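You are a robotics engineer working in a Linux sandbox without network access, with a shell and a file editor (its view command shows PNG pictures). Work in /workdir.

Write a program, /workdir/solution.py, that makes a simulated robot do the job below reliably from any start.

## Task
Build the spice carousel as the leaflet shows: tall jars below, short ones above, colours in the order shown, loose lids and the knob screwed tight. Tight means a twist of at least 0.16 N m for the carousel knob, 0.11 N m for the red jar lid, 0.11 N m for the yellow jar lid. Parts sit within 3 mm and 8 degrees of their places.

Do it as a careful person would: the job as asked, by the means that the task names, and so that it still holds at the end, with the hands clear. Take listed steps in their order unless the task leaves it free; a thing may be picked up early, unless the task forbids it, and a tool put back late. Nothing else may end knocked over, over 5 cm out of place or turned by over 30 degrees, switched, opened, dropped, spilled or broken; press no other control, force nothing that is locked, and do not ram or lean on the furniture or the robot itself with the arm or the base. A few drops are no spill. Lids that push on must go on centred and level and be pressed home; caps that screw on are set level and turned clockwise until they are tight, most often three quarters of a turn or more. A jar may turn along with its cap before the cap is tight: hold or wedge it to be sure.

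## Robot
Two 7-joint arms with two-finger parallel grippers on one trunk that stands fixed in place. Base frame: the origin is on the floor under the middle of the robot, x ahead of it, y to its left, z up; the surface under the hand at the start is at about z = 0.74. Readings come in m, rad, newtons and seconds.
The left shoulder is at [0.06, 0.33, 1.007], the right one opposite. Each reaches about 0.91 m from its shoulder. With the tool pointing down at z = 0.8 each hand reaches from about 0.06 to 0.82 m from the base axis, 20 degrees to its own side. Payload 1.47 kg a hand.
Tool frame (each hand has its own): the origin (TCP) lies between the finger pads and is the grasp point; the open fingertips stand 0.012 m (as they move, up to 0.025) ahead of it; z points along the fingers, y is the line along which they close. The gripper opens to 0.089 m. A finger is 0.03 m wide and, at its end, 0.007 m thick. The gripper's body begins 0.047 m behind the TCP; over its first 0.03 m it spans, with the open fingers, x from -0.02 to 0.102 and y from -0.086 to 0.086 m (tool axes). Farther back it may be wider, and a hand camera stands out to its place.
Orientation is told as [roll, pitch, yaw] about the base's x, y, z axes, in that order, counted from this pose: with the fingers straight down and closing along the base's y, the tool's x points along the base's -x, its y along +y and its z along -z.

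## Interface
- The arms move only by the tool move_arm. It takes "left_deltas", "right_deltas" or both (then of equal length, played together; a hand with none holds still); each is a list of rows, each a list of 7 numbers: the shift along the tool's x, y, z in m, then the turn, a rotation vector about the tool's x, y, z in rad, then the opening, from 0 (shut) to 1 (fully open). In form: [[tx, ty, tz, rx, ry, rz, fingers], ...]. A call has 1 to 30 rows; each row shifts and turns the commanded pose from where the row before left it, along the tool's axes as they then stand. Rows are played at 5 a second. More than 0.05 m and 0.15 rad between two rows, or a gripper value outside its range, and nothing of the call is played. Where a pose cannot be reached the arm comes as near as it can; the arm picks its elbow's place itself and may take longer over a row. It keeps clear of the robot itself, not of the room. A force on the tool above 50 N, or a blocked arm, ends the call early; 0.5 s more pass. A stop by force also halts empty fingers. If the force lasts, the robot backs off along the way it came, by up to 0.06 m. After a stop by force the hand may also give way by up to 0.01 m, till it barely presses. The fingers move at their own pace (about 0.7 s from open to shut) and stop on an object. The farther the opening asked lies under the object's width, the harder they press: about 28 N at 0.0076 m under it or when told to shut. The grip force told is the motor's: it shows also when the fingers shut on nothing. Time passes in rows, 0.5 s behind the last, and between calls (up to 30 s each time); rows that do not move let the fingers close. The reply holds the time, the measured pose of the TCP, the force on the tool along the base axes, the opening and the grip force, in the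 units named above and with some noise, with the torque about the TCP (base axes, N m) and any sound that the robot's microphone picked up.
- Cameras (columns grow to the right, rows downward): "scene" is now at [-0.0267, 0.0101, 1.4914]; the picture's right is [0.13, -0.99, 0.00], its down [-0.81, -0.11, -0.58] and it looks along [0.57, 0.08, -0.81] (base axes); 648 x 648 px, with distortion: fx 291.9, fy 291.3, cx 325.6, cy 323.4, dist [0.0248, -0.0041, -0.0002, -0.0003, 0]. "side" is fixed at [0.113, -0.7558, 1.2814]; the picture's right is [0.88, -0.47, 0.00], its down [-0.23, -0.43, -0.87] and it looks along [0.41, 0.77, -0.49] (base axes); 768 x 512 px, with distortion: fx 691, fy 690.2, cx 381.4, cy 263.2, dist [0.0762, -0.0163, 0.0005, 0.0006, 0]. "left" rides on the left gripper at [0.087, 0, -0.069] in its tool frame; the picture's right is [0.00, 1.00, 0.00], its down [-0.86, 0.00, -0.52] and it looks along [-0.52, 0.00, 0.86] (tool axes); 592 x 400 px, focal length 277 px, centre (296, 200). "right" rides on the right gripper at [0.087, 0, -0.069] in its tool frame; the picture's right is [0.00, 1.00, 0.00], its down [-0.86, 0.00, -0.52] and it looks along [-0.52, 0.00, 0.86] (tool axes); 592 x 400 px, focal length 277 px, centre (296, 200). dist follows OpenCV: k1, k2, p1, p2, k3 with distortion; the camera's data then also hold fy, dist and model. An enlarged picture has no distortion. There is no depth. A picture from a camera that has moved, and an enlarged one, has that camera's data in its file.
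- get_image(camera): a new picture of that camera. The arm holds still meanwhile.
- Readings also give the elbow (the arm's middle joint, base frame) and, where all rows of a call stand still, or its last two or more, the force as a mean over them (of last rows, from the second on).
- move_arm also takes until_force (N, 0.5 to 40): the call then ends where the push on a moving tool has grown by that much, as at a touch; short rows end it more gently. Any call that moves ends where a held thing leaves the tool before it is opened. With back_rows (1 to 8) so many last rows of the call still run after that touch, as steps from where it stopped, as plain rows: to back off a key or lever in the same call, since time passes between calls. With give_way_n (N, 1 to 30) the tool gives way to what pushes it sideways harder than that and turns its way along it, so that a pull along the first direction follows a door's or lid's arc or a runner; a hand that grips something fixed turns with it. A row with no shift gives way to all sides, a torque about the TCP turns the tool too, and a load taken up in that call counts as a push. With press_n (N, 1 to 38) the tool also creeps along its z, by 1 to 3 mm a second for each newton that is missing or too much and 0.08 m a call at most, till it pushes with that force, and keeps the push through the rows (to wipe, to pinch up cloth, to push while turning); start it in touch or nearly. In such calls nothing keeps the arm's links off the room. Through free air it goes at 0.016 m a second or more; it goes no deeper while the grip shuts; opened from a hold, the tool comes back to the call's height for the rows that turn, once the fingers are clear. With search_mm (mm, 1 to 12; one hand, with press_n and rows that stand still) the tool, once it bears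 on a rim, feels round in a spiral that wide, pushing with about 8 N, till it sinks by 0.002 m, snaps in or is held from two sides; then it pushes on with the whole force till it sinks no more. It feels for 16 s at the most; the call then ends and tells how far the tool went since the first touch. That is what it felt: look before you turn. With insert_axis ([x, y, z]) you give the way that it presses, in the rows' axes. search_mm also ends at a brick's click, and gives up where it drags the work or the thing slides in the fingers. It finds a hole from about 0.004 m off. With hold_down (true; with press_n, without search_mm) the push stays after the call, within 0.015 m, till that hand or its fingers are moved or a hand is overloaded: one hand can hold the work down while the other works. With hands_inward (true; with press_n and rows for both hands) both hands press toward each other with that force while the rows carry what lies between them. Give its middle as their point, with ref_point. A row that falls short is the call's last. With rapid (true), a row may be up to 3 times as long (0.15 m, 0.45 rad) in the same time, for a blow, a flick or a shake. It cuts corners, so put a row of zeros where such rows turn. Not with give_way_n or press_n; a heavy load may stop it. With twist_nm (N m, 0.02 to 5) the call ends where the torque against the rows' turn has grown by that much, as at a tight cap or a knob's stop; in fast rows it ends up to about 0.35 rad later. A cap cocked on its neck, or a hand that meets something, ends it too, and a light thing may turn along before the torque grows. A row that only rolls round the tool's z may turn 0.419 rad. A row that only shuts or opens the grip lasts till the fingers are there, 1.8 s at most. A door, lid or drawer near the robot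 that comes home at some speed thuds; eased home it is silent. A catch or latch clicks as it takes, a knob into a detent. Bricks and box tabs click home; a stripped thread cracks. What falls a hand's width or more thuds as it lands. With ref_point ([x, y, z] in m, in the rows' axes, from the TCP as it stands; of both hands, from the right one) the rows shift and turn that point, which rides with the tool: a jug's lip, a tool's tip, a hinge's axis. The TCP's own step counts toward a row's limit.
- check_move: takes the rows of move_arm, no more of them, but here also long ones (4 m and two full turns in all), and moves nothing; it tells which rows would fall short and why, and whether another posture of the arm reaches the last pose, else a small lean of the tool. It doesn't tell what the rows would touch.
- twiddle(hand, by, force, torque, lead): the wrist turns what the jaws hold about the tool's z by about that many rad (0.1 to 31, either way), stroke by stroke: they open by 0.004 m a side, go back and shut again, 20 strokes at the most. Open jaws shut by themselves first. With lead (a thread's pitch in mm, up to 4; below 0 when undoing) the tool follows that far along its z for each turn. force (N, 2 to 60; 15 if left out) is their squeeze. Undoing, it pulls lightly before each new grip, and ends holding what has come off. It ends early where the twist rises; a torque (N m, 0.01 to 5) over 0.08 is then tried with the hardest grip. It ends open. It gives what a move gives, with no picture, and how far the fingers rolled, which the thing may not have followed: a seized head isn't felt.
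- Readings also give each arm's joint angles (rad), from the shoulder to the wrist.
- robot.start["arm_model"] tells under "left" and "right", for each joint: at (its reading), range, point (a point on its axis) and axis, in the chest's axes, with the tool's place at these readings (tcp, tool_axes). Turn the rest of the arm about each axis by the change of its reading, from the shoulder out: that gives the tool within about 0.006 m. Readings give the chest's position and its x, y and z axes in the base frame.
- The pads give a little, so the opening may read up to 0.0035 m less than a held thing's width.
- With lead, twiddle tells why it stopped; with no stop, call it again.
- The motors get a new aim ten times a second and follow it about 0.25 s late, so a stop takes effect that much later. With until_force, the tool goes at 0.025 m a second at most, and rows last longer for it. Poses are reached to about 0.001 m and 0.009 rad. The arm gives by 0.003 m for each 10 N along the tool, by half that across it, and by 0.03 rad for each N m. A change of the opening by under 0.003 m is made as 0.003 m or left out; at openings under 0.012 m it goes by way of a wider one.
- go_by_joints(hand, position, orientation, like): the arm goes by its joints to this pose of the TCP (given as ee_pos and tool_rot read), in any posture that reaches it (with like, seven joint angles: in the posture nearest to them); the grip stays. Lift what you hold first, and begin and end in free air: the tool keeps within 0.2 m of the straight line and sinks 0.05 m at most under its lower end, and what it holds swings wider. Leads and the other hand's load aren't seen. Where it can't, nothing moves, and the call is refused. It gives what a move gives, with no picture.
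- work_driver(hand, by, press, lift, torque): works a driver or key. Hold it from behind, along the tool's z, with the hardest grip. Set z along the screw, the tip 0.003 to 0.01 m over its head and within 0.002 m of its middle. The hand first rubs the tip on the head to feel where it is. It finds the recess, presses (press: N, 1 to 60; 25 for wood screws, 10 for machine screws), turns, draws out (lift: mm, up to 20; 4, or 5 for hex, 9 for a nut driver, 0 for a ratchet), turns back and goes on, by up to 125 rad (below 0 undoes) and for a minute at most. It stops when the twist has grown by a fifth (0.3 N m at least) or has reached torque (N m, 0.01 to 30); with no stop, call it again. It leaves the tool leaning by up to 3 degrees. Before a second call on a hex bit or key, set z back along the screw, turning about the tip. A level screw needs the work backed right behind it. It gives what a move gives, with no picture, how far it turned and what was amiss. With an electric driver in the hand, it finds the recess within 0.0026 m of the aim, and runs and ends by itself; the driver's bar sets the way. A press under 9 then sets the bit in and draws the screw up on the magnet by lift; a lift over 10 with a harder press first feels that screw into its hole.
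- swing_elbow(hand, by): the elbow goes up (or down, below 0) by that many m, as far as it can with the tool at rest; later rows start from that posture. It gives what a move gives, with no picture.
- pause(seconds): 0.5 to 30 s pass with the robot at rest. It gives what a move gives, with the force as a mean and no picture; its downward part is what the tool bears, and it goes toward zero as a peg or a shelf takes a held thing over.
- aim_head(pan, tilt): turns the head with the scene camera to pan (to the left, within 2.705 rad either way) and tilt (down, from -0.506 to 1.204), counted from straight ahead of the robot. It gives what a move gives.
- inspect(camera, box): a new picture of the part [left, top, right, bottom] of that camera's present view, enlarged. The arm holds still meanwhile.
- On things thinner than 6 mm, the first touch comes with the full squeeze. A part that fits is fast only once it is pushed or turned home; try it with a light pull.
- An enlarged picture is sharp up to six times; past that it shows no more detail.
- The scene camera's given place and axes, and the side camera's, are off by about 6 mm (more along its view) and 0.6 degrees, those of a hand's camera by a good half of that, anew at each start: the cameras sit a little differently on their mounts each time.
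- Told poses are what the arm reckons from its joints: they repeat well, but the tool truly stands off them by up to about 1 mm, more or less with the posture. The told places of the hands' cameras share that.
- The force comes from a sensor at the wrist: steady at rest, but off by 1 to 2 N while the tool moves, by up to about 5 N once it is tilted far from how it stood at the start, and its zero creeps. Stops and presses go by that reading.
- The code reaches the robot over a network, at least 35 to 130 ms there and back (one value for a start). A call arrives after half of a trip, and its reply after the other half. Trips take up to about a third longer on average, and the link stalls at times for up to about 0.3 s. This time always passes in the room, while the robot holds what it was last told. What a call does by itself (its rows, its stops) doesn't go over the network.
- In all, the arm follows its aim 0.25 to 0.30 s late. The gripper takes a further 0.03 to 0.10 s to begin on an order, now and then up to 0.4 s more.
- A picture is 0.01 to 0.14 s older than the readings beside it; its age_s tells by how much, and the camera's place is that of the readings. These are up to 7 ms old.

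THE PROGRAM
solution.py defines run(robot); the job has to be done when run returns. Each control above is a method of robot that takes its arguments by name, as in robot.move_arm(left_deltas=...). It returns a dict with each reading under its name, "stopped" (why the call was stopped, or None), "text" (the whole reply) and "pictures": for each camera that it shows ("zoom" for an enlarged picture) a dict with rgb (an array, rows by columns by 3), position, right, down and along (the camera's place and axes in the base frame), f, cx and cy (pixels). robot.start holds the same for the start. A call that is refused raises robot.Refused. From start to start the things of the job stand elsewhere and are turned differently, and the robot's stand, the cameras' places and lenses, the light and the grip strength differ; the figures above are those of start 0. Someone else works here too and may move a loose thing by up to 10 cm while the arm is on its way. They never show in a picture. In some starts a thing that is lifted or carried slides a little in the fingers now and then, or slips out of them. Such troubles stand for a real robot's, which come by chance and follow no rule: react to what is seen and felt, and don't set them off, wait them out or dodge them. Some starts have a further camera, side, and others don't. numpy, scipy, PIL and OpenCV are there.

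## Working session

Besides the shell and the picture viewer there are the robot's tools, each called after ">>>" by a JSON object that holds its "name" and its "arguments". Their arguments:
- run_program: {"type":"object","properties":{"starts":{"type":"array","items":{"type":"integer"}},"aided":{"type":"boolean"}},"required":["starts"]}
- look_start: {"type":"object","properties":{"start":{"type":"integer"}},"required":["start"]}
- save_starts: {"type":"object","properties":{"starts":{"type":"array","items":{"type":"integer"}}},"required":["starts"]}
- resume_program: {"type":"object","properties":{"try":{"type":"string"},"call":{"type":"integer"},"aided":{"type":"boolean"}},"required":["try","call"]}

Start 0 reads:
clock: 0.0
left_ee_pos: [0.4309, 0.1681, 1.0457]
left_tool_rot: [0.0, 0.0, 0.0]
left_ft_force: [0.0, 0.0, 0.0]
left_torque: [0.0, 0.0, 0.0]
left_opening: 0.0888
left_grasp_force: 0.0
left_joint angles: [0.693, -0.262, -0.248, 2.077, -0.065, 1.318, -2.672]
left_elbow: [0.048, 0.357, 1.3029]
right_ee_pos: [0.4427, -0.1354, 1.0352]
right_tool_rot: [0.0, 0.0, 0.0]
right_ft_force: [0.0, 0.0, 0.0]
right_torque: [0.0, 0.0, 0.0]
right_opening: 0.0888
right_grasp_force: 0.1
right_joint angles: [0.96, -0.187, -0.449, 2.025, -0.082, 1.288, -2.601]
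right_elbow: [0.0741, -0.3498, 1.3041]
chest position: [-0.0, -0.0001, 1.007]
chest axes: [[1.0, 0.0, 0.0], [0.0, 1.0, 0.0], [0.0, 0.0, 1.0]]
head pan, tilt: [0.133, 0.953]
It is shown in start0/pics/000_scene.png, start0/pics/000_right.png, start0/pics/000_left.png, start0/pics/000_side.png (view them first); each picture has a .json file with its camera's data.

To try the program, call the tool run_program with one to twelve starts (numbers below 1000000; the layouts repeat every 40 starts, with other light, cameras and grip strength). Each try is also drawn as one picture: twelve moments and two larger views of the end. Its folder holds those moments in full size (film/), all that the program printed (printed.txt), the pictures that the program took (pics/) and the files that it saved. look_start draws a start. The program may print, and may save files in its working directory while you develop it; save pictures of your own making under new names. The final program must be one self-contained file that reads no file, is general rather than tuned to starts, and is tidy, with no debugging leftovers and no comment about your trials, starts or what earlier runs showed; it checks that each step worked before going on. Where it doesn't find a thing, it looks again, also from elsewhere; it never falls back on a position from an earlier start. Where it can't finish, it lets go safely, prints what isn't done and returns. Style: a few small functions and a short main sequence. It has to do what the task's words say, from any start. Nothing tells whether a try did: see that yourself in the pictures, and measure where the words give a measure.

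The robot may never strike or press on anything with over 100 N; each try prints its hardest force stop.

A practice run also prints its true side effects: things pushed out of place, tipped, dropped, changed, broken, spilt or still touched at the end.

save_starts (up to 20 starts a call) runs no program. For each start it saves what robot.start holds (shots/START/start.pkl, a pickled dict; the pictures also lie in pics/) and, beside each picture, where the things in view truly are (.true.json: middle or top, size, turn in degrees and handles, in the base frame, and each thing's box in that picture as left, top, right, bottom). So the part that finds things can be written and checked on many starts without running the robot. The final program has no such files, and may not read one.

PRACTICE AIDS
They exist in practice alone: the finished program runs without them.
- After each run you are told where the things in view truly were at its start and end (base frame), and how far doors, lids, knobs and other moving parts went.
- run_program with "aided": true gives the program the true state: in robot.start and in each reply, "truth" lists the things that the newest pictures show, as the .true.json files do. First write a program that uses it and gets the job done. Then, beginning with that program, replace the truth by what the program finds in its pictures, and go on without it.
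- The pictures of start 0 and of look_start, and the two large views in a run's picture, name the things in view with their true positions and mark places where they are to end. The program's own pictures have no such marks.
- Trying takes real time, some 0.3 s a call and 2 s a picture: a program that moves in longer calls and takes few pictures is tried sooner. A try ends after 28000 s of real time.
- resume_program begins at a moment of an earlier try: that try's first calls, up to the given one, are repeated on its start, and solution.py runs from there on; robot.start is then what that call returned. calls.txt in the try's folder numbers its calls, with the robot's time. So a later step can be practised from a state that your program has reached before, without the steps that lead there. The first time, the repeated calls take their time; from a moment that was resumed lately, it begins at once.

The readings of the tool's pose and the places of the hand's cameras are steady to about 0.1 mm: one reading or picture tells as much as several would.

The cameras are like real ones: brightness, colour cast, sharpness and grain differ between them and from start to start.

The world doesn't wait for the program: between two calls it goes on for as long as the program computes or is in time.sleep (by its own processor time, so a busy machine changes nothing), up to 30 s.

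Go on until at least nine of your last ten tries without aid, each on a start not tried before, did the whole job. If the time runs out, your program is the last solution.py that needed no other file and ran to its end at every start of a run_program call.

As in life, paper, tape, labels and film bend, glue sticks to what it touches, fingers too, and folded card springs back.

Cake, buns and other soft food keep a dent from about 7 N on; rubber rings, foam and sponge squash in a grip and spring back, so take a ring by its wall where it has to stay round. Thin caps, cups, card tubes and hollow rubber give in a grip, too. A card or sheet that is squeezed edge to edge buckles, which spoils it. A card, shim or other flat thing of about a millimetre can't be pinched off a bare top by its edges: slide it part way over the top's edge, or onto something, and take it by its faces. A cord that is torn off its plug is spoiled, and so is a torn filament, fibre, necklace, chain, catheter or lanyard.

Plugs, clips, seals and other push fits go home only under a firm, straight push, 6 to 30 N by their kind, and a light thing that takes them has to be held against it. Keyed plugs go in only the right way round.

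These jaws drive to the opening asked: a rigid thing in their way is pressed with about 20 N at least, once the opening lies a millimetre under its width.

```bash
cd /workdir; ls -laR . | head -50; nproc; free -g; python3 -c "import cv2, scipy, numpy; print(cv2.__version__, scipy.__version__, numpy.__version__)"; pip list 2>/dev/null
```

```text
.:
total 16
drwxr-xr-x  4 agent agent 4096 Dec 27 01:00 .
drwxr-xr-x 22 root  root  4096 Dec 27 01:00 ..
drwxr-xr-x  2 agent agent 4096 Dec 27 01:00 pics
drwxr-xr-x  3 agent agent 4096 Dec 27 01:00 start0

./pics:
total 8
drwxr-xr-x 2 agent agent 4096 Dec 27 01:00 .
drwxr-xr-x 4 agent agent 4096 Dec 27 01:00 ..

./start0:
total 12
drwxr-xr-x 3 agent agent 4096 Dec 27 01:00 .
drwxr-xr-x 4 agent agent 4096 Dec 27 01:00 ..
drwxr-xr-x 2 agent agent 4096 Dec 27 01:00 pics

./start0/pics:
total 1772
drwxr-xr-x 2 agent agent   4096 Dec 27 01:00 .
drwxr-xr-x 3 agent agent   4096 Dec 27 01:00 ..
-rw-r--r-- 1 agent agent    196 Jan  1  1970 000_left.json
-rw-r--r-- 1 agent agent 378208 Jan  1  1970 000_left.png
-rw-r--r-- 1 agent agent    196 Jan  1  1970 000_right.json
-rw-r--r-- 1 agent agent 350349 Jan  1  1970 000_right.png
-rw-r--r-- 1 agent agent    277 Jan  1  1970 000_scene.json
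-rw-r--r-- 1 agent agent 477772 Jan  1  1970 000_scene.png
-rw-r--r-- 1 agent agent    275 Jan  1  1970 000_side.json
-rw-r--r-- 1 agent agent 576558 Jan  1  1970 000_side.png
2
               total        used        free      shared  buff/cache   available
Mem:               3           0           3           0           0           3
Swap:              0           0           0
4.12.0 1.16.1 2.3.5
```

View /workdir/start0/pics/000_scene.png

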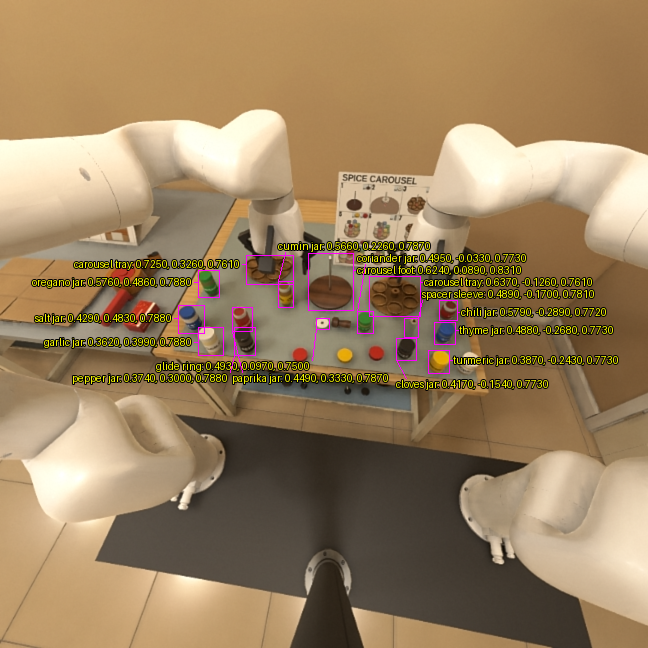

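View /workdir/start0/pics/000_right.png

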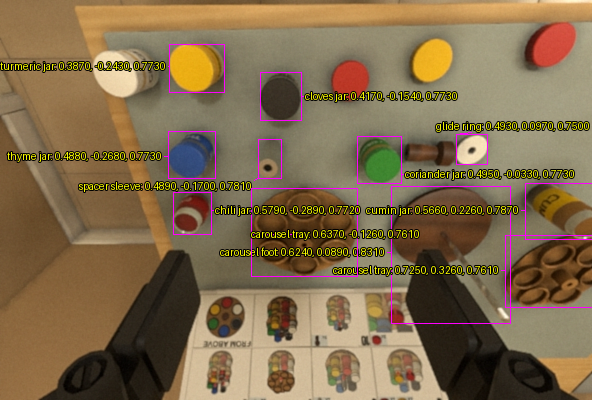

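View /workdir/start0/pics/000_left.png

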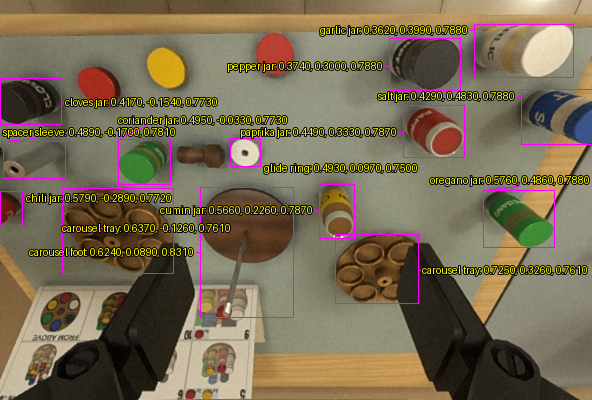

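View /workdir/start0/pics/000_side.png

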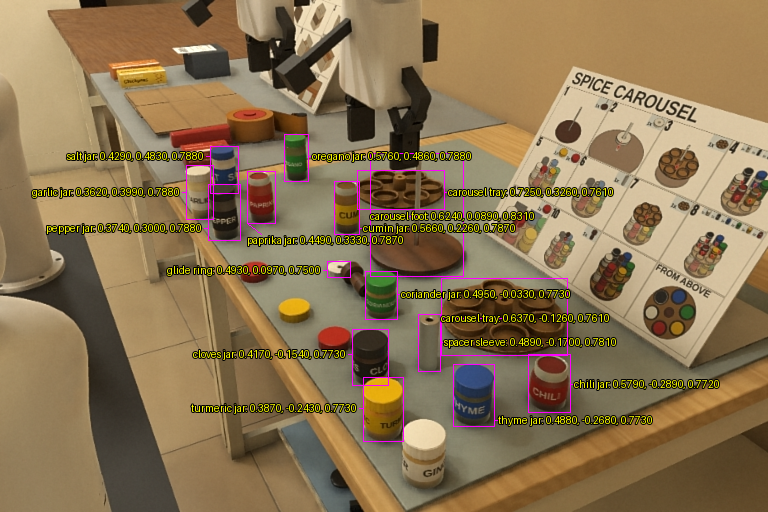

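>>> {"name": "save_starts", "arguments": {"starts": [0,1,2,3,4,5,6,7,8,9,10,11,12,13,14,15,16,17,18,19]}}

```text
shots/0: start.pkl, pics/000_scene.true.json, pics/000_right.true.json, pics/000_left.true.json, pics/000_side.true.json
shots/1: start.pkl, pics/000_scene.true.json, pics/000_right.true.json, pics/000_left.true.json, pics/000_side.true.json
shots/2: start.pkl, pics/000_scene.true.json, pics/000_right.true.json, pics/000_left.true.json, pics/000_side.true.json
shots/3: start.pkl, pics/000_scene.true.json, pics/000_right.true.json, pics/000_left.true.json, pics/000_side.true.json
shots/4: start.pkl, pics/000_scene.true.json, pics/000_right.true.json, pics/000_left.true.json, pics/000_side.true.json
shots/5: start.pkl, pics/000_scene.true.json, pics/000_right.true.json, pics/000_left.true.json, pics/000_side.true.json
shots/6: start.pkl, pics/000_scene.true.json, pics/000_right.true.json, pics/000_left.true.json, pics/000_side.true.json
shots/7: start.pkl, pics/000_scene.true.json, pics/000_right.true.json, pics/000_left.true.json, pics/000_side.true.json
shots/8: start.pkl, pics/000_scene.true.json, pics/000_right.true.json, pics/000_left.true.json, pics/000_side.true.json
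shots/9: start.pkl, pics/000_scene.true.json, pics/000_right.true.json, pics/000_left.true.json, pics/000_side.true.json
shots/10: start.pkl, pics/000_scene.true.json, pics/000_right.true.json, pics/000_left.true.json, pics/000_side.true.json
shots/11: start.pkl, pics/000_scene.true.json, pics/000_right.true.json, pics/000_left.true.json, pics/000_side.true.json
shots/12: start.pkl, pics/000_scene.true.json, pics/000_right.true.json, pics/000_left.true.json, pics/000_side.true.json
shots/13: start.pkl, pics/000_scene.true.json, pics/000_right.true.json, pics/000_left.true.json, pics/000_side.true.json
shots/14: start.pkl, pics/000_scene.true.json, pics/000_right.true.json, pics/000_left.true.json, pics/000_side.true.json
shots/15: start.pkl, pics/000_scene.true.json, pics/000_right.true.json, pics/000_left.true.json, pics/000_side.true.json
shots/16: start.pkl, pics/000_scene.true.json, pics/000_right.true.json, pics/000_left.true.json, pics/000_side.true.json
shots/17: start.pkl, pics/000_scene.true.json, pics/000_right.true.json, pics/000_left.true.json, pics/000_side.true.json
shots/18: start.pkl, pics/000_scene.true.json, pics/000_right.true.json, pics/000_left.true.json, pics/000_side.true.json
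shots/19: start.pkl, pics/000_scene.true.json, pics/000_right.true.json, pics/000_left.true.json, pics/000_side.true.json
```

```bash
cd /workdir; cat start0/pics/*.json; echo; ls -R shots | head -30; cat shots/0/pics/*scene*.true.json
```

```text
{"position": [0.3436, 0.1679, 1.1146], "right": [0.0016, 1.0, -0.0005], "down": [0.8563, -0.001, 0.5164], "along": [0.5164, -0.0012, -0.8563], "f": 277.0, "cx": 296.0, "cy": 200.0, "age_s": 0.032}{"position": [0.3567, -0.1353, 1.1042], "right": [0.0011, 1.0, 0.0009], "down": [0.8566, -0.0013, 0.5161], "along": [0.5161, 0.0002, -0.8566], "f": 277.0, "cx": 296.0, "cy": 200.0, "age_s": 0.026}{"position": [-0.0267, 0.0101, 1.4914], "right": [0.133, -0.9911, 0.0], "down": [-0.8078, -0.1084, -0.5794], "along": [0.5743, 0.0771, -0.815], "f": 291.9, "cx": 325.6, "cy": 323.4, "fy": 291.3, "dist": [0.0248, -0.0041, -0.0002, -0.0003, 0], "model": "radial", "age_s": 0.026}{"position": [0.113, -0.7558, 1.2814], "right": [0.8834, -0.4686, 0.0], "down": [-0.2305, -0.4345, -0.8707], "along": [0.408, 0.7692, -0.4919], "f": 691.0, "cx": 381.4, "cy": 263.2, "fy": 690.2, "dist": [0.0762, -0.0163, 0.0005, 0.0006, 0], "model": "radial", "age_s": 0.038}
shots:
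0
1
10
11
12
13
14
15
16
17
18
19
2
3
4
5
6
7
8
9

shots/0:
pics
start.pkl

shots/0/pics:
000_left.json
000_left.png
000_left.true.json
{"time_s": 0.0, "things": [{"name": "carousel foot", "centre": [0.624, 0.089, 0.831], "size": [0.15, 0.15, 0.171], "yaw": -89.0, "tilt": 0, "foot_top_z": [0.746, 0.917], "box": [308, 253, 353, 310]}, {"name": "glide ring", "centre": [0.493, 0.097, 0.75], "size": [0.04, 0.04, 0.008], "yaw": -4.0, "tilt": 0, "foot_top_z": [0.746, 0.754], "box": [316, 318, 329, 329]}, {"name": "spacer sleeve", "centre": [0.489, -0.17, 0.781], "size": [0.023, 0.023, 0.07], "yaw": -43.0, "tilt": 0, "foot_top_z": [0.746, 0.816], "box": [404, 318, 418, 337]}, {"name": "carousel tray", "centre": [0.725, 0.326, 0.761], "size": [0.17, 0.17, 0.03], "yaw": 62.0, "tilt": 0, "foot_top_z": [0.746, 0.776], "box": [246, 255, 293, 284]}, {"name": "paprika jar", "centre": [0.449, 0.333, 0.787], "size": [0.042, 0.042, 0.082], "yaw": 84.0, "tilt": 0, "foot_top_z": [0.746, 0.828], "box": [232, 307, 252, 331]}, {"name": "cumin jar", "centre": [0.566, 0.226, 0.787], "size": [0.042, 0.042, 0.082], "yaw": -80.0, "tilt": 0, "foot_top_z": [0.746, 0.828], "box": [278, 281, 293, 307]}, {"name": "oregano jar", "centre": [0.576, 0.486, 0.788], "size": [0.043, 0.043, 0.084], "yaw": -152.0, "tilt": 0, "foot_top_z": [0.746, 0.83], "box": [198, 270, 219, 297]}, {"name": "salt jar", "centre": [0.429, 0.483, 0.788], "size": [0.043, 0.043, 0.084], "yaw": -24.0, "tilt": 0, "foot_top_z": [0.746, 0.83], "box": [178, 305, 204, 333]}, {"name": "pepper jar", "centre": [0.374, 0.3, 0.788], "size": [0.043, 0.043, 0.084], "yaw": -123.0, "tilt": 0, "foot_top_z": [0.746, 0.83], "box": [234, 327, 255, 355]}, {"name": "garlic jar", "centre": [0.362, 0.399, 0.788], "size": [0.043, 0.043, 0.084], "yaw": -132.0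, "tilt": 0, "foot_top_z": [0.746, 0.83], "box": [198, 327, 223, 355]}, {"name": "carousel tray", "centre": [0.637, -0.126, 0.761], "size": [0.17, 0.17, 0.03], "yaw": -89.0, "tilt": 0, "foot_top_z": [0.746, 0.776], "box": [369, 276, 420, 316]}, {"name": "chili jar", "centre": [0.579, -0.289, 0.772], "size": [0.042, 0.042, 0.052], "yaw": -140.0, "tilt": 0, "foot_top_z": [0.746, 0.798], "box": [439, 300, 457, 320]}, {"name": "turmeric jar", "centre": [0.387, -0.243, 0.773], "size": [0.043, 0.043, 0.054], "yaw": -52.0, "tilt": 0, "foot_top_z": [0.746, 0.8], "box": [428, 350, 449, 373]}, {"name": "coriander jar", "centre": [0.495, -0.033, 0.773], "size": [0.043, 0.043, 0.054], "yaw": -116.0, "tilt": 0, "foot_top_z": [0.746, 0.8], "box": [357, 311, 373, 333]}, {"name": "thyme jar", "centre": [0.488, -0.268, 0.773], "size": [0.043, 0.043, 0.054], "yaw": -148.0, "tilt": 0, "foot_top_z": [0.746, 0.8], "box": [434, 322, 455, 344]}, {"name": "cloves jar", "centre": [0.417, -0.154, 0.773], "size": [0.043, 0.043, 0.054], "yaw": 133.0, "tilt": 0, "foot_top_z": [0.746, 0.8], "box": [396, 338, 416, 360]}]}
```

>>> {"name": "save_starts", "arguments": {"starts": [20,21,22,23,24,25,26,27,28,29,30,31,32,33,34,35,36,37,38,39]}}

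```text
shots/20: start.pkl, pics/000_scene.true.json, pics/000_right.true.json, pics/000_left.true.json, pics/000_side.true.json
shots/21: start.pkl, pics/000_scene.true.json, pics/000_right.true.json, pics/000_left.true.json, pics/000_side.true.json
shots/22: start.pkl, pics/000_scene.true.json, pics/000_right.true.json, pics/000_left.true.json, pics/000_side.true.json
shots/23: start.pkl, pics/000_scene.true.json, pics/000_right.true.json, pics/000_left.true.json, pics/000_side.true.json
shots/24: start.pkl, pics/000_scene.true.json, pics/000_right.true.json, pics/000_left.true.json, pics/000_side.true.json
shots/25: start.pkl, pics/000_scene.true.json, pics/000_right.true.json, pics/000_left.true.json, pics/000_side.true.json
shots/26: start.pkl, pics/000_scene.true.json, pics/000_right.true.json, pics/000_left.true.json, pics/000_side.true.json
shots/27: start.pkl, pics/000_scene.true.json, pics/000_right.true.json, pics/000_left.true.json, pics/000_side.true.json
shots/28: start.pkl, pics/000_scene.true.json, pics/000_right.true.json, pics/000_left.true.json, pics/000_side.true.json
shots/29: start.pkl, pics/000_scene.true.json, pics/000_right.true.json, pics/000_left.true.json, pics/000_side.true.json
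shots/30: start.pkl, pics/000_scene.true.json, pics/000_right.true.json, pics/000_left.true.json, pics/000_side.true.json
shots/31: start.pkl, pics/000_scene.true.json, pics/000_right.true.json, pics/000_left.true.json, pics/000_side.true.json
shots/32: start.pkl, pics/000_scene.true.json, pics/000_right.true.json, pics/000_left.true.json, pics/000_side.true.json
shots/33: start.pkl, pics/000_scene.true.json, pics/000_right.true.json, pics/000_left.true.json, pics/000_side.true.json
shots/34: start.pkl, pics/000_scene.true.json, pics/000_right.true.json, pics/000_left.true.json, pics/000_side.true.json
shots/35: start.pkl, pics/000_scene.true.json, pics/000_right.true.json, pics/000_left.true.json, pics/000_side.true.json
shots/36: start.pkl, pics/000_scene.true.json, pics/000_right.true.json, pics/000_left.true.json, pics/000_side.true.json
shots/37: start.pkl, pics/000_scene.true.json, pics/000_right.true.json, pics/000_left.true.json, pics/000_side.true.json
shots/38: start.pkl, pics/000_scene.true.json, pics/000_right.true.json, pics/000_left.true.json, pics/000_side.true.json
shots/39: start.pkl, pics/000_scene.true.json, pics/000_right.true.json, pics/000_left.true.json, pics/000_side.true.json
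```

```bash
cd /workdir; python3 -c "
import pickle, json
s=pickle.load(open('shots/0/start.pkl','rb'))
for k,v in s.items():
    if k=='pictures':
        for c,p in v.items(): print(c,{a:(b if a!='rgb' else b.shape) for a,b in p.items()})
    else: print(k,':',v)
for c in ['left','right','side']:
    print(c)
    for t in json.load(open(f'shots/0/pics/000_{c}.true.json'))['things']: print('  ',t)
"
```

```text
stopped : None
text : clock: 0.0
left_ee_pos: [0.4309, 0.1681, 1.0457]
left_tool_rot: [0.0, 0.0, 0.0]
left_ft_force: [0.0, 0.0, 0.0]
left_torque: [0.0, 0.0, 0.0]
left_opening: 0.0888
left_grasp_force: 0.0
left_joint angles: [0.693, -0.262, -0.248, 2.077, -0.065, 1.318, -2.672]
left_elbow: [0.048, 0.357, 1.3029]
right_ee_pos: [0.4427, -0.1354, 1.0352]
right_tool_rot: [0.0, 0.0, 0.0]
right_ft_force: [0.0, 0.0, 0.0]
right_torque: [0.0, 0.0, 0.0]
right_opening: 0.0888
right_grasp_force: 0.1
right_joint angles: [0.96, -0.187, -0.449, 2.025, -0.082, 1.288, -2.601]
right_elbow: [0.0741, -0.3498, 1.3041]
chest position: [-0.0, -0.0001, 1.007]
chest axes: [[1.0, 0.0, 0.0], [0.0, 1.0, 0.0], [0.0, 0.0, 1.0]]
head pan, tilt: [0.133, 0.953]
clock : 0.0
left_ee_pos : [0.4309, 0.1681, 1.0457]
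left_tool_rot : [0.0, 0.0, 0.0]
left_ft_force : [0.0, 0.0, 0.0]
left_torque : [0.0, 0.0, 0.0]
left_opening : 0.0888
left_grasp_force : 0.0
left_joint angles : [0.693, -0.262, -0.248, 2.077, -0.065, 1.318, -2.672]
left_elbow : [0.048, 0.357, 1.3029]
right_ee_pos : [0.4427, -0.1354, 1.0352]
right_tool_rot : [0.0, 0.0, 0.0]
right_ft_force : [0.0, 0.0, 0.0]
right_torque : [0.0, 0.0, 0.0]
right_opening : 0.0888
right_grasp_force : 0.1
right_joint angles : [0.96, -0.187, -0.449, 2.025, -0.082, 1.288, -2.601]
right_elbow : [0.0741, -0.3498, 1.3041]
chest position : [-0.0, -0.0001, 1.007]
chest axes : [[1.0, 0.0, 0.0], [0.0, 1.0, 0.0], [0.0, 0.0, 1.0]]
head pan, tilt : [0.133, 0.953]
scene {'position': array([-0.0267,  0.0101,  1.4914]), 'right': array([ 0.133 , -0.9911,  0.    ]), 'down': array([-0.8078, -0.1084, -0.5794]), 'along': array([ 0.5743,  0.0771, -0.815 ]), 'f': 291.9, 'cx': 325.6, 'cy': 323.4, 'fy': 291.3, 'dist': array([ 0.0248, -0.0041, -0.0002, -0.0003,  0.    ]), 'model': 'radial', 'age_s': 0.026, 'rgb': (648, 648, 3)}
right {'position': array([ 0.3567, -0.1353,  1.1042]), 'right': array([1.1e-03, 1.0e+00, 9.0e-04]), 'down': array([ 0.8566, -0.0013,  0.5161]), 'along': array([ 5.161e-01,  2.000e-04, -8.566e-01]), 'f': 277.0, 'cx': 296.0, 'cy': 200.0, 'age_s': 0.026, 'rgb': (400, 592, 3)}
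left {'position': array([0.3436, 0.1679, 1.1146]), 'right': array([ 1.6e-03,  1.0e+00, -5.0e-04]), 'down': array([ 0.8563, -0.001 ,  0.5164]), 'along': array([ 0.5164, -0.0012, -0.8563]), 'f': 277.0, 'cx': 296.0, 'cy': 200.0, 'age_s': 0.032, 'rgb': (400, 592, 3)}
side {'position': array([ 0.113 , -0.7558,  1.2814]), 'right': array([ 0.8834, -0.4686,  0.    ]), 'down': array([-0.2305, -0.4345, -0.8707]), 'along': array([ 0.408 ,  0.7692, -0.4919]), 'f': 691.0, 'cx': 381.4, 'cy': 263.2, 'fy': 690.2, 'dist': array([ 0.0762, -0.0163,  0.0005,  0.0006,  0.    ]), 'model': 'radial', 'age_s': 0.038, 'rgb': (512, 768, 3)}
arm_model : {'left': {'at': [0.69324, -0.26093, -0.24819, 2.07729, -0.0651, 1.3179, -2.67245], 'range': [[-3.05433, 3.05433], [-2.02458, 2.05949], [-3.05433, 3.05433], [-0.05236, 3.15905], [-3.05433, 3.05433], [-1.65806, 3.10669], [-3.05433, 3.05433]], 'point': [[0.06, 0.33, 0.0], [0.06, 0.33, 0.0], [0.0018, 0.3783, 0.2831], [0.0479, 0.3568, 0.2962], [0.3632, 0.2025, 0.2854], [0.3632, 0.2025, 0.2854], [0.4309, 0.1681, 0.1884]], 'axis': [[0.0, 0.0, -1.0], [0.639, 0.7692, 0.0], [0.1985, -0.1649, -0.9661], [0.4369, 0.8973, -0.0634], [-0.8634, 0.4381, 0.2501], [0.4524, 0.8918, -0.0004], [0.0001, 0.0004, 1.0]], 'slides': [False, False, False, False, False, False, False], 'tcp': [0.4309, 0.1681, 0.0387], 'tool_axes': [[-1.0, 0.0003, 0.0001], [0.0003, 1.0, -0.0004], [-0.0001, -0.0004, -1.0]]}, 'right': {'at': [0.95923, -0.18675, -0.44803, 2.02406, -0.0829, 1.28735, -2.60072], 'range': [[-3.05433, 3.05433], [-2.02458, 2.05949], [-3.05433, 3.05433], [-0.05236, 3.15905], [-3.05433, 3.05433], [-1.65806, 3.10669], [-3.05433, 3.05433]], 'point': [[0.06, -0.33, 0.0], [0.06, -0.33, 0.0], [0.0288, -0.3746, 0.2879], [0.0741, -0.3496, 0.2967], [0.3777, -0.1745, 0.275], [0.3777,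 -0.1745, 0.275], [0.4428, -0.1353, 0.178]], 'axis': [[0.0, 0.0, 1.0], [-0.8187, 0.5742, 0.0], [-0.1067, -0.1521, 0.9826], [-0.4935, 0.866, 0.0805], [0.8227, 0.4948, -0.2798], [-0.5151, 0.8571, 0.001], [-0.0006, 0.0008, -1.0]], 'slides': [False, False, False, False, False, False, False], 'tcp': [0.4427, -0.1352, 0.0282], 'tool_axes': [[-1.0, -0.0002, 0.0006], [-0.0002, 1.0, 0.0008], [-0.0006, 0.0008, -1.0]]}}
left
   {'name': 'carousel foot', 'centre': [0.624, 0.089, 0.831], 'size': [0.15, 0.15, 0.171], 'yaw': -89.0, 'tilt': 0, 'foot_top_z': [0.746, 0.917], 'box': [200, 187, 293, 317]}
   {'name': 'glide ring', 'centre': [0.493, 0.097, 0.75], 'size': [0.04, 0.04, 0.008], 'yaw': -4.0, 'tilt': 0, 'foot_top_z': [0.746, 0.754], 'box': [230, 138, 260, 166]}
   {'name': 'spacer sleeve', 'centre': [0.489, -0.17, 0.781], 'size': [0.023, 0.023, 0.07], 'yaw': -43.0, 'tilt': 0, 'foot_top_z': [0.746, 0.816], 'box': [3, 141, 65, 178]}
   {'name': 'carousel tray', 'centre': [0.725, 0.326, 0.761], 'size': [0.17, 0.17, 0.03], 'yaw': 62.0, 'tilt': 0, 'foot_top_z': [0.746, 0.776], 'box': [335, 234, 418, 303]}
   {'name': 'paprika jar', 'centre': [0.449, 0.333, 0.787], 'size': [0.042, 0.042, 0.082], 'yaw': 84.0, 'tilt': 0, 'foot_top_z': [0.746, 0.828], 'box': [403, 105, 464, 157]}
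   {'name': 'cumin jar', 'centre': [0.566, 0.226, 0.787], 'size': [0.042, 0.042, 0.082], 'yaw': -80.0, 'tilt': 0, 'foot_top_z': [0.746, 0.828], 'box': [319, 184, 354, 238]}
   {'name': 'oregano jar', 'centre': [0.576, 0.486, 0.788], 'size': [0.043, 0.043, 0.084], 'yaw': -152.0, 'tilt': 0, 'foot_top_z': [0.746, 0.83], 'box': [483, 190, 554, 247]}
   {'name': 'salt jar', 'centre': [0.429, 0.483, 0.788], 'size': [0.043, 0.043, 0.084], 'yaw': -24.0, 'tilt': 0, 'foot_top_z': [0.746, 0.83], 'box': [521, 89, 592, 144]}
   {'name': 'pepper jar', 'centre': [0.374, 0.3, 0.788], 'size': [0.043, 0.043, 0.084], 'yaw': -123.0, 'tilt': 0, 'foot_top_z': [0.746, 0.83], 'box': [389, 38, 460, 90]}
   {'name': 'garlic jar', 'centre': [0.362, 0.399, 0.788], 'size': [0.043, 0.043, 0.084], 'yaw': -132.0, 'tilt': 0, 'foot_top_z': [0.746, 0.83], 'box': [474, 24, 573, 77]}
   {'name': 'carousel tray', 'centre': [0.637, -0.126, 0.761], 'size': [0.17, 0.17, 0.03], 'yaw': -89.0, 'tilt': 0, 'foot_top_z': [0.746, 0.776], 'box': [62, 188, 173, 273]}
   {'name': 'chili jar', 'centre': [0.579, -0.289, 0.772], 'size': [0.042, 0.042, 0.052], 'yaw': -140.0, 'tilt': 0, 'foot_top_z': [0.746, 0.798], 'box': [0, 191, 22, 225]}
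   {'name': 'turmeric jar', 'centre': [0.387, -0.243, 0.773], 'size': [0.043, 0.043, 0.054], 'yaw': -52.0, 'tilt': 0, 'foot_top_z': [0.746, 0.8]}
   {'name': 'coriander jar', 'centre': [0.495, -0.033, 0.773], 'size': [0.043, 0.043, 0.054], 'yaw': -116.0, 'tilt': 0, 'foot_top_z': [0.746, 0.8], 'box': [118, 139, 170, 184]}
   {'name': 'thyme jar', 'centre': [0.488, -0.268, 0.773], 'size': [0.043, 0.043, 0.054], 'yaw': -148.0, 'tilt': 0, 'foot_top_z': [0.746, 0.8]}
   {'name': 'cloves jar', 'centre': [0.417, -0.154, 0.773], 'size': [0.043, 0.043, 0.054], 'yaw': 133.0, 'tilt': 0, 'foot_top_z': [0.746, 0.8], 'box': [0, 78, 61, 124]}
right
   {'name': 'carousel foot', 'centre': [0.624, 0.089, 0.831], 'size': [0.15, 0.15, 0.171], 'yaw': -89.0, 'tilt': 0, 'foot_top_z': [0.746, 0.917], 'box': [391, 186, 510, 323]}
   {'name': 'glide ring', 'centre': [0.493, 0.097, 0.75], 'size': [0.04, 0.04, 0.008], 'yaw': -4.0, 'tilt': 0, 'foot_top_z': [0.746, 0.754], 'box': [456, 134, 487, 164]}
   {'name': 'spacer sleeve', 'centre': [0.489, -0.17, 0.781], 'size': [0.023, 0.023, 0.07], 'yaw': -43.0, 'tilt': 0, 'foot_top_z': [0.746, 0.816], 'box': [258, 139, 281, 178]}
   {'name': 'carousel tray', 'centre': [0.725, 0.326, 0.761], 'size': [0.17, 0.17, 0.03], 'yaw': 62.0, 'tilt': 0, 'foot_top_z': [0.746, 0.776], 'box': [505, 235, 592, 307]}
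   {'name': 'paprika jar', 'centre': [0.449, 0.333, 0.787], 'size': [0.042, 0.042, 0.082], 'yaw': 84.0, 'tilt': 0, 'foot_top_z': [0.746, 0.828]}
   {'name': 'cumin jar', 'centre': [0.566, 0.226, 0.787], 'size': [0.042, 0.042, 0.082], 'yaw': -80.0, 'tilt': 0, 'foot_top_z': [0.746, 0.828], 'box': [525, 183, 592, 239]}
   {'name': 'oregano jar', 'centre': [0.576, 0.486, 0.788], 'size': [0.043, 0.043, 0.084], 'yaw': -152.0, 'tilt': 0, 'foot_top_z': [0.746, 0.83]}
   {'name': 'salt jar', 'centre': [0.429, 0.483, 0.788], 'size': [0.043, 0.043, 0.084], 'yaw': -24.0, 'tilt': 0, 'foot_top_z': [0.746, 0.83]}
   {'name': 'pepper jar', 'centre': [0.374, 0.3, 0.788], 'size': [0.043, 0.043, 0.084], 'yaw': -123.0, 'tilt': 0, 'foot_top_z': [0.746, 0.83]}
   {'name': 'garlic jar', 'centre': [0.362, 0.399, 0.788], 'size': [0.043, 0.043, 0.084], 'yaw': -132.0, 'tilt': 0, 'foot_top_z': [0.746, 0.83]}
   {'name': 'carousel tray', 'centre': [0.637, -0.126, 0.761], 'size': [0.17, 0.17, 0.03], 'yaw': -89.0, 'tilt': 0, 'foot_top_z': [0.746, 0.776], 'box': [251, 188, 357, 276]}
   {'name': 'chili jar', 'centre': [0.579, -0.289, 0.772], 'size': [0.042, 0.042, 0.052], 'yaw': -140.0, 'tilt': 0, 'foot_top_z': [0.746, 0.798], 'box': [173, 192, 211, 234]}
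   {'name': 'turmeric jar', 'centre': [0.387, -0.243, 0.773], 'size': [0.043, 0.043, 0.054], 'yaw': -52.0, 'tilt': 0, 'foot_top_z': [0.746, 0.8], 'box': [169, 44, 224, 92]}
   {'name': 'coriander jar', 'centre': [0.495, -0.033, 0.773], 'size': [0.043, 0.043, 0.054], 'yaw': -116.0, 'tilt': 0, 'foot_top_z': [0.746, 0.8], 'box': [357, 136, 401, 183]}
   {'name': 'thyme jar', 'centre': [0.488, -0.268, 0.773], 'size': [0.043, 0.043, 0.054], 'yaw': -148.0, 'tilt': 0, 'foot_top_z': [0.746, 0.8], 'box': [168, 131, 215, 178]}
   {'name': 'cloves jar', 'centre': [0.417, -0.154, 0.773], 'size': [0.043, 0.043, 0.054], 'yaw': 133.0, 'tilt': 0, 'foot_top_z': [0.746, 0.8], 'box': [260, 72, 301, 120]}
side
   {'name': 'carousel foot', 'centre': [0.624, 0.089, 0.831], 'size': [0.15, 0.15, 0.171], 'yaw': -89.0, 'tilt': 0, 'foot_top_z': [0.746, 0.917], 'box': [370, 153, 463, 276]}
   {'name': 'glide ring', 'centre': [0.493, 0.097, 0.75], 'size': [0.04, 0.04, 0.008], 'yaw': -4.0, 'tilt': 0, 'foot_top_z': [0.746, 0.754], 'box': [327, 261, 350, 277]}
   {'name': 'spacer sleeve', 'centre': [0.489, -0.17, 0.781], 'size': [0.023, 0.023, 0.07], 'yaw': -43.0, 'tilt': 0, 'foot_top_z': [0.746, 0.816], 'box': [418, 314, 440, 371]}
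   {'name': 'carousel tray', 'centre': [0.725, 0.326, 0.761], 'size': [0.17, 0.17, 0.03], 'yaw': 62.0, 'tilt': 0, 'foot_top_z': [0.746, 0.776], 'box': [357, 170, 444, 209]}
   {'name': 'paprika jar', 'centre': [0.449, 0.333, 0.787], 'size': [0.042, 0.042, 0.082], 'yaw': 84.0, 'tilt': 0, 'foot_top_z': [0.746, 0.828], 'box': [247, 171, 275, 223]}
   {'name': 'cumin jar', 'centre': [0.566, 0.226, 0.787], 'size': [0.042, 0.042, 0.082], 'yaw': -80.0, 'tilt': 0, 'foot_top_z': [0.746, 0.828], 'box': [334, 181, 359, 234]}
   {'name': 'oregano jar', 'centre': [0.576, 0.486, 0.788], 'size': [0.043, 0.043, 0.084], 'yaw': -152.0, 'tilt': 0, 'foot_top_z': [0.746, 0.83], 'box': [284, 134, 308, 181]}
   {'name': 'salt jar', 'centre': [0.429, 0.483, 0.788], 'size': [0.043, 0.043, 0.084], 'yaw': -24.0, 'tilt': 0, 'foot_top_z': [0.746, 0.83], 'box': [210, 146, 238, 193]}
   {'name': 'pepper jar', 'centre': [0.374, 0.3, 0.788], 'size': [0.043, 0.043, 0.084], 'yaw': -123.0, 'tilt': 0, 'foot_top_z': [0.746, 0.83], 'box': [208, 184, 240, 240]}
   {'name': 'garlic jar', 'centre': [0.362, 0.399, 0.788], 'size': [0.043, 0.043, 0.084], 'yaw': -132.0, 'tilt': 0, 'foot_top_z': [0.746, 0.83], 'box': [186, 165, 213, 219]}
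   {'name': 'carousel tray', 'centre': [0.637, -0.126, 0.761], 'size': [0.17, 0.17, 0.03], 'yaw': -89.0, 'tilt': 0, 'foot_top_z': [0.746, 0.776], 'box': [441, 278, 567, 355]}
   {'name': 'chili jar', 'centre': [0.579, -0.289, 0.772], 'size': [0.042, 0.042, 0.052], 'yaw': -140.0, 'tilt': 0, 'foot_top_z': [0.746, 0.798], 'box': [528, 354, 570, 412]}
   {'name': 'turmeric jar', 'centre': [0.387, -0.243, 0.773], 'size': [0.043, 0.043, 0.054], 'yaw': -52.0, 'tilt': 0, 'foot_top_z': [0.746, 0.8], 'box': [363, 377, 403, 441]}
   {'name': 'coriander jar', 'centre': [0.495, -0.033, 0.773], 'size': [0.043, 0.043, 0.054], 'yaw': -116.0, 'tilt': 0, 'foot_top_z': [0.746, 0.8], 'box': [365, 271, 397, 319]}
   {'name': 'thyme jar', 'centre': [0.488, -0.268, 0.773], 'size': [0.043, 0.043, 0.054], 'yaw': -148.0, 'tilt': 0, 'foot_top_z': [0.746, 0.8], 'box': [453, 364, 494, 426]}
   {'name': 'cloves jar', 'centre': [0.417, -0.154, 0.773], 'size': [0.043, 0.043, 0.054], 'yaw': 133.0, 'tilt': 0, 'foot_top_z': [0.746, 0.8], 'box': [352, 329, 388, 385]}
```

```bash
cd /workdir; mkdir -p dev; cat > solution.py <<'EOF'
import numpy as np, cv2
def run(robot):
    r = robot.inspect(camera="side", box=[470,50,768,380])
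    print(r["text"])
    r = robot.inspect(camera="side", box=[540,60,680,200])
    r = robot.inspect(camera="side", box=[640,90,768,230])
    r = robot.inspect(camera="side", box=[490,140,630,280])
    r = robot.inspect(camera="side", box=[600,210,740,360])
    r = robot.inspect(camera="side", box=[300,130,480,330])
    r = robot.inspect(camera="side", box=[400,260,600,440])
    r = robot.inspect(camera="side", box=[170,120,370,350])
    r = robot.inspect(camera="scene", box=[330,160,450,280])
    print({k:(v if k!='rgb' else v.shape) for k,v in r["pictures"]["zoom"].items()})
EOF
python3 - <<'EOF'
import cv2, numpy as np
for g in range(4):
    ims=[]
    for s in range(g*10,g*10+10):
        im=cv2.imread(f'/workdir/shots/{s}/pics/000_scene.png')[130:430,100:550].copy()
        cv2.putText(im,str(s),(5,20),0,0.7,(0,255,0),2)
        ims.append(im)
    ims+= [ims[0]*0]*2
    cv2.imwrite(f'/workdir/dev/m{g}.png',np.vstack([np.hstack(ims[i*3:i*3+3]) for i in range(4)]))
EOF
```

```text
(no output)
```

>>> {"name": "run_program", "arguments": {"starts": [0]}}

```text
start 0: the program ran to its end; ended at 1 s after 9 calls; force stops 0; side effects: none; picture: runs/003_start0/film.png
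truly, at the start (base frame, m): carousel foot middle [0.624, 0.089, 0.831], turned -89.0 degrees; glide ring middle [0.493, 0.097, 0.75], turned -4.0 degrees; spacer sleeve middle [0.489, -0.17, 0.781], turned -43.0 degrees; carousel tray middle [0.725, 0.326, 0.761], turned 62.0 degrees; paprika jar middle [0.449, 0.333, 0.787], turned 84.0 degrees; cumin jar middle [0.566, 0.226, 0.787], turned -80.0 degrees; oregano jar middle [0.576, 0.486, 0.788], turned -152.0 degrees; salt jar middle [0.429, 0.483, 0.788], turned -24.0 degrees; pepper jar middle [0.374, 0.3, 0.788], turned -123.0 degrees; garlic jar middle [0.362, 0.399, 0.788], turned -132.0 degrees; carousel tray middle [0.637, -0.126, 0.761], turned -89.0 degrees; chili jar middle [0.579, -0.289, 0.772], turned -140.0 degrees; turmeric jar middle [0.387, -0.243, 0.773], turned -52.0 degrees; coriander jar middle [0.495, -0.033, 0.773], turned -116.0 degrees; thyme jar middle [0.488, -0.268, 0.773], turned -148.0 degrees; cloves jar middle [0.417, -0.154, 0.773], turned 133.0 degrees
truly, at the end (base frame, m): carousel foot middle [0.624, 0.089, 0.831], turned -89.0 degrees; glide ring middle [0.493, 0.097, 0.75], turned -4.0 degrees; spacer sleeve middle [0.489, -0.17, 0.781], turned -43.0 degrees; carousel tray middle [0.725, 0.326, 0.761], turned 62.0 degrees; paprika jar middle [0.449, 0.333, 0.787], turned 84.0 degrees; cumin jar middle [0.566, 0.226, 0.787], turned -80.0 degrees; oregano jar middle [0.576, 0.486, 0.788], turned -152.0 degrees; salt jar middle [0.429, 0.483, 0.788], turned -24.0 degrees; pepper jar middle [0.374, 0.3, 0.788], turned -123.0 degrees; garlic jar middle [0.362, 0.399, 0.788], turned -132.0 degrees; carousel tray middle [0.637, -0.126, 0.761], turned -89.0 degrees;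 chili jar middle [0.579, -0.289, 0.772], turned -140.0 degrees; turmeric jar middle [0.387, -0.243, 0.773], turned -52.0 degrees; coriander jar middle [0.495, -0.033, 0.773], turned -116.0 degrees; thyme jar middle [0.488, -0.268, 0.773], turned -148.0 degrees; cloves jar middle [0.417, -0.154, 0.773], turned 133.0 degrees
1.56 times; it has an f, cx and cy of its own
{'position': array([-0.0267,  0.0101,  1.4914]), 'right': array([ 0.133 , -0.9911,  0.    ]), 'down': array([-0.8078, -0.1084, -0.5794]), 'along': array([ 0.5743,  0.0771, -0.815 ]), 'f': 1583.3, 'cx': -23.8, 'cy': 881.9, 'age_s': 0.03, 'rgb': (648, 648, 3)}
```

```bash
cd /workdir; ls -R runs/003_start0; cat runs/003_start0/calls.txt
```

```text
runs/003_start0:
calls.txt
film
film.png
pics
printed.txt
solution.py

runs/003_start0/film:
00_0s.png
01_0s.png
02_0s.png
03_0s.png
04_0s.png
05_0s.png
06_1s.png
07_1s.png
08_1s.png
09_1s.png
10_1s.png
11_1s.png

runs/003_start0/pics:
000_left.json
000_left.png
000_right.json
000_right.png
000_scene.json
000_scene.png
000_side.json
000_side.png
001_zoom.json
001_zoom.png
002_zoom.json
002_zoom.png
003_zoom.json
003_zoom.png
004_zoom.json
004_zoom.png
005_zoom.json
005_zoom.png
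006_zoom.json
006_zoom.png
007_zoom.json
007_zoom.png
008_zoom.json
008_zoom.png
009_zoom.json
009_zoom.png
1 0.1 s inspect
2 0.1 s inspect
3 0.2 s inspect
4 0.3 s inspect
5 0.4 s inspect
6 0.4 s inspect
7 0.5 s inspect
8 0.6 s inspect
9 0.6 s inspect
```

View /workdir/dev/m0.png

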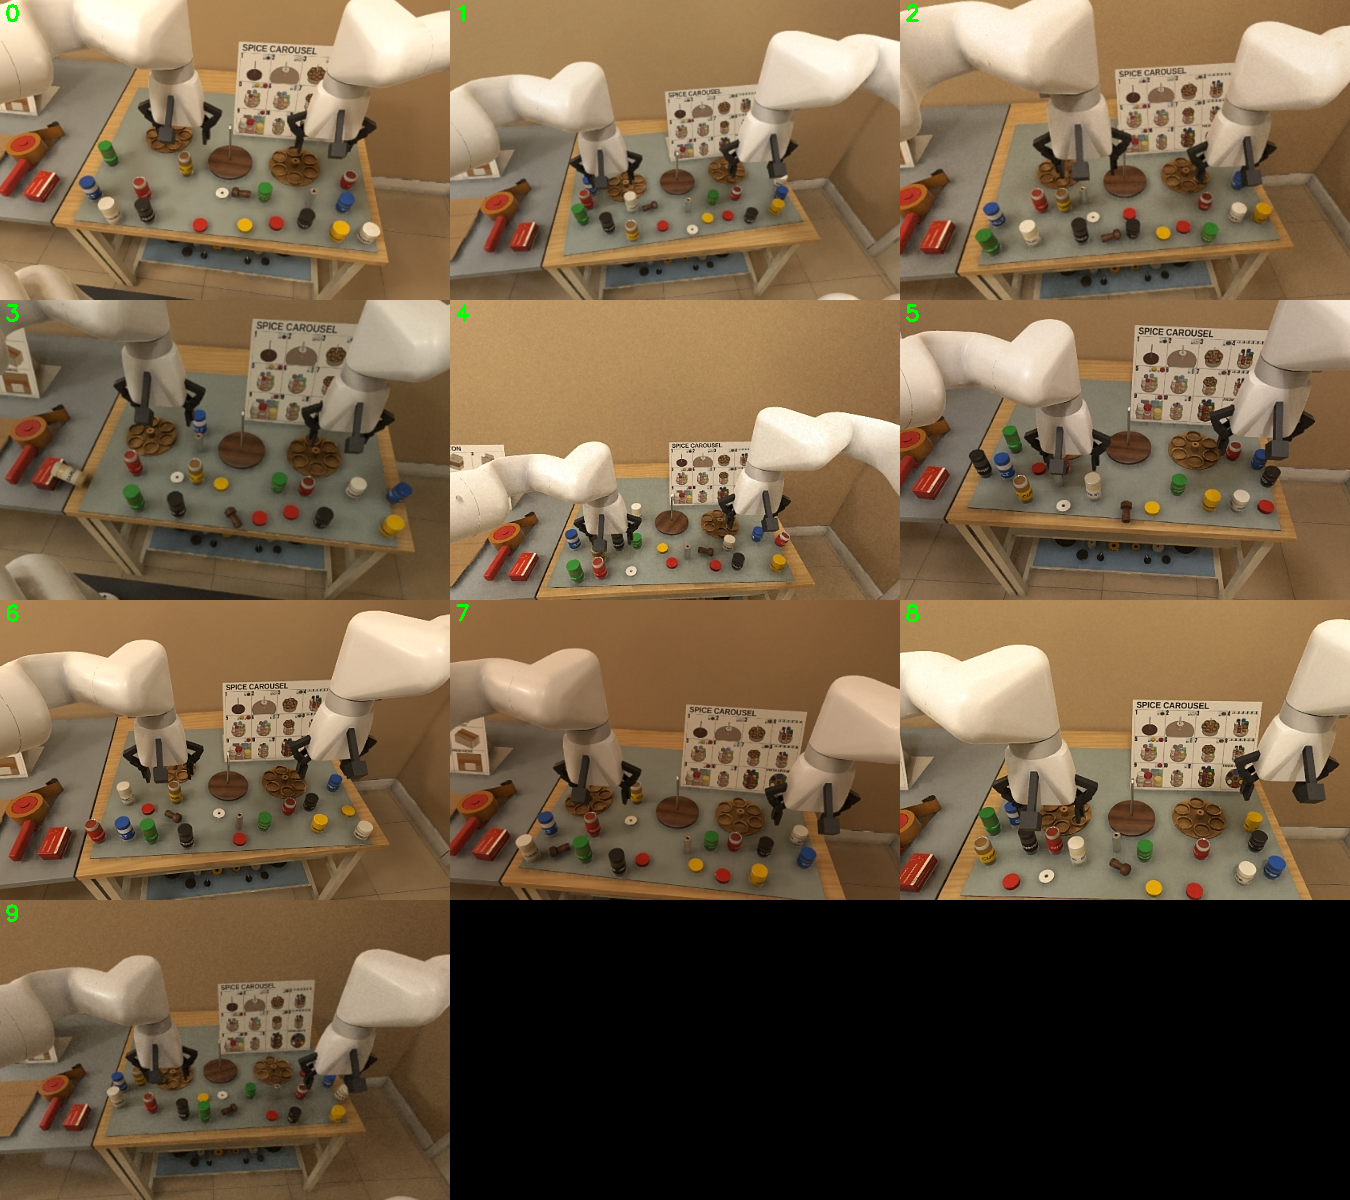

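View /workdir/runs/003_start0/pics/001_zoom.png

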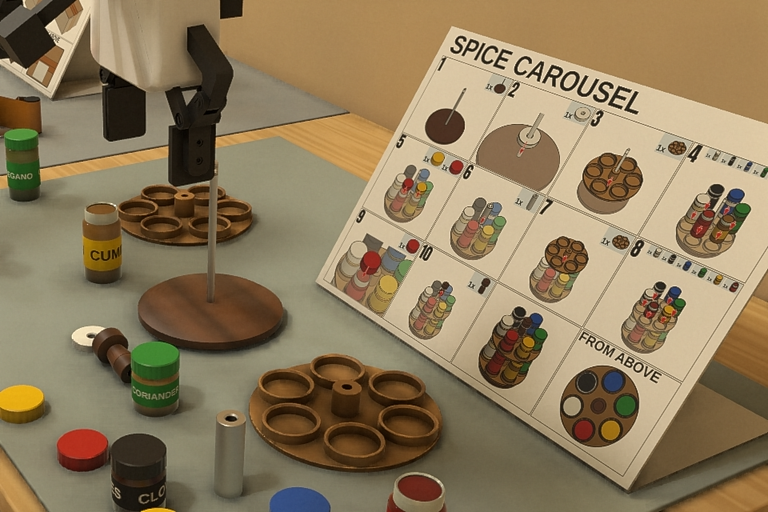

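```bash
cd /workdir; cat > solution.py <<'EOF'
import numpy as np, cv2
def run(robot):
    r = robot.move_arm(right_deltas=[[0.01,-0.04,0,0,0,0,1]]*6, left_deltas=[[0.01,0.04,0,0,0,0,1]]*6)
    print(r["text"]); print(r["pictures"].keys())
    r = robot.get_image(camera="scene")
    print(r["text"])
    r = robot.inspect(camera="scene", box=[330,165,450,285])
    r = robot.inspect(camera="scene", box=[330,165,390,225])
    r = robot.inspect(camera="scene", box=[385,165,445,225])
    r = robot.inspect(camera="scene", box=[330,215,390,275])
    r = robot.inspect(camera="scene", box=[385,215,445,275])
    r = robot.inspect(camera="scene", box=[170,230,330,390])
    r = robot.inspect(camera="scene", box=[330,230,490,390])
EOF
```

```text
(no output)
```

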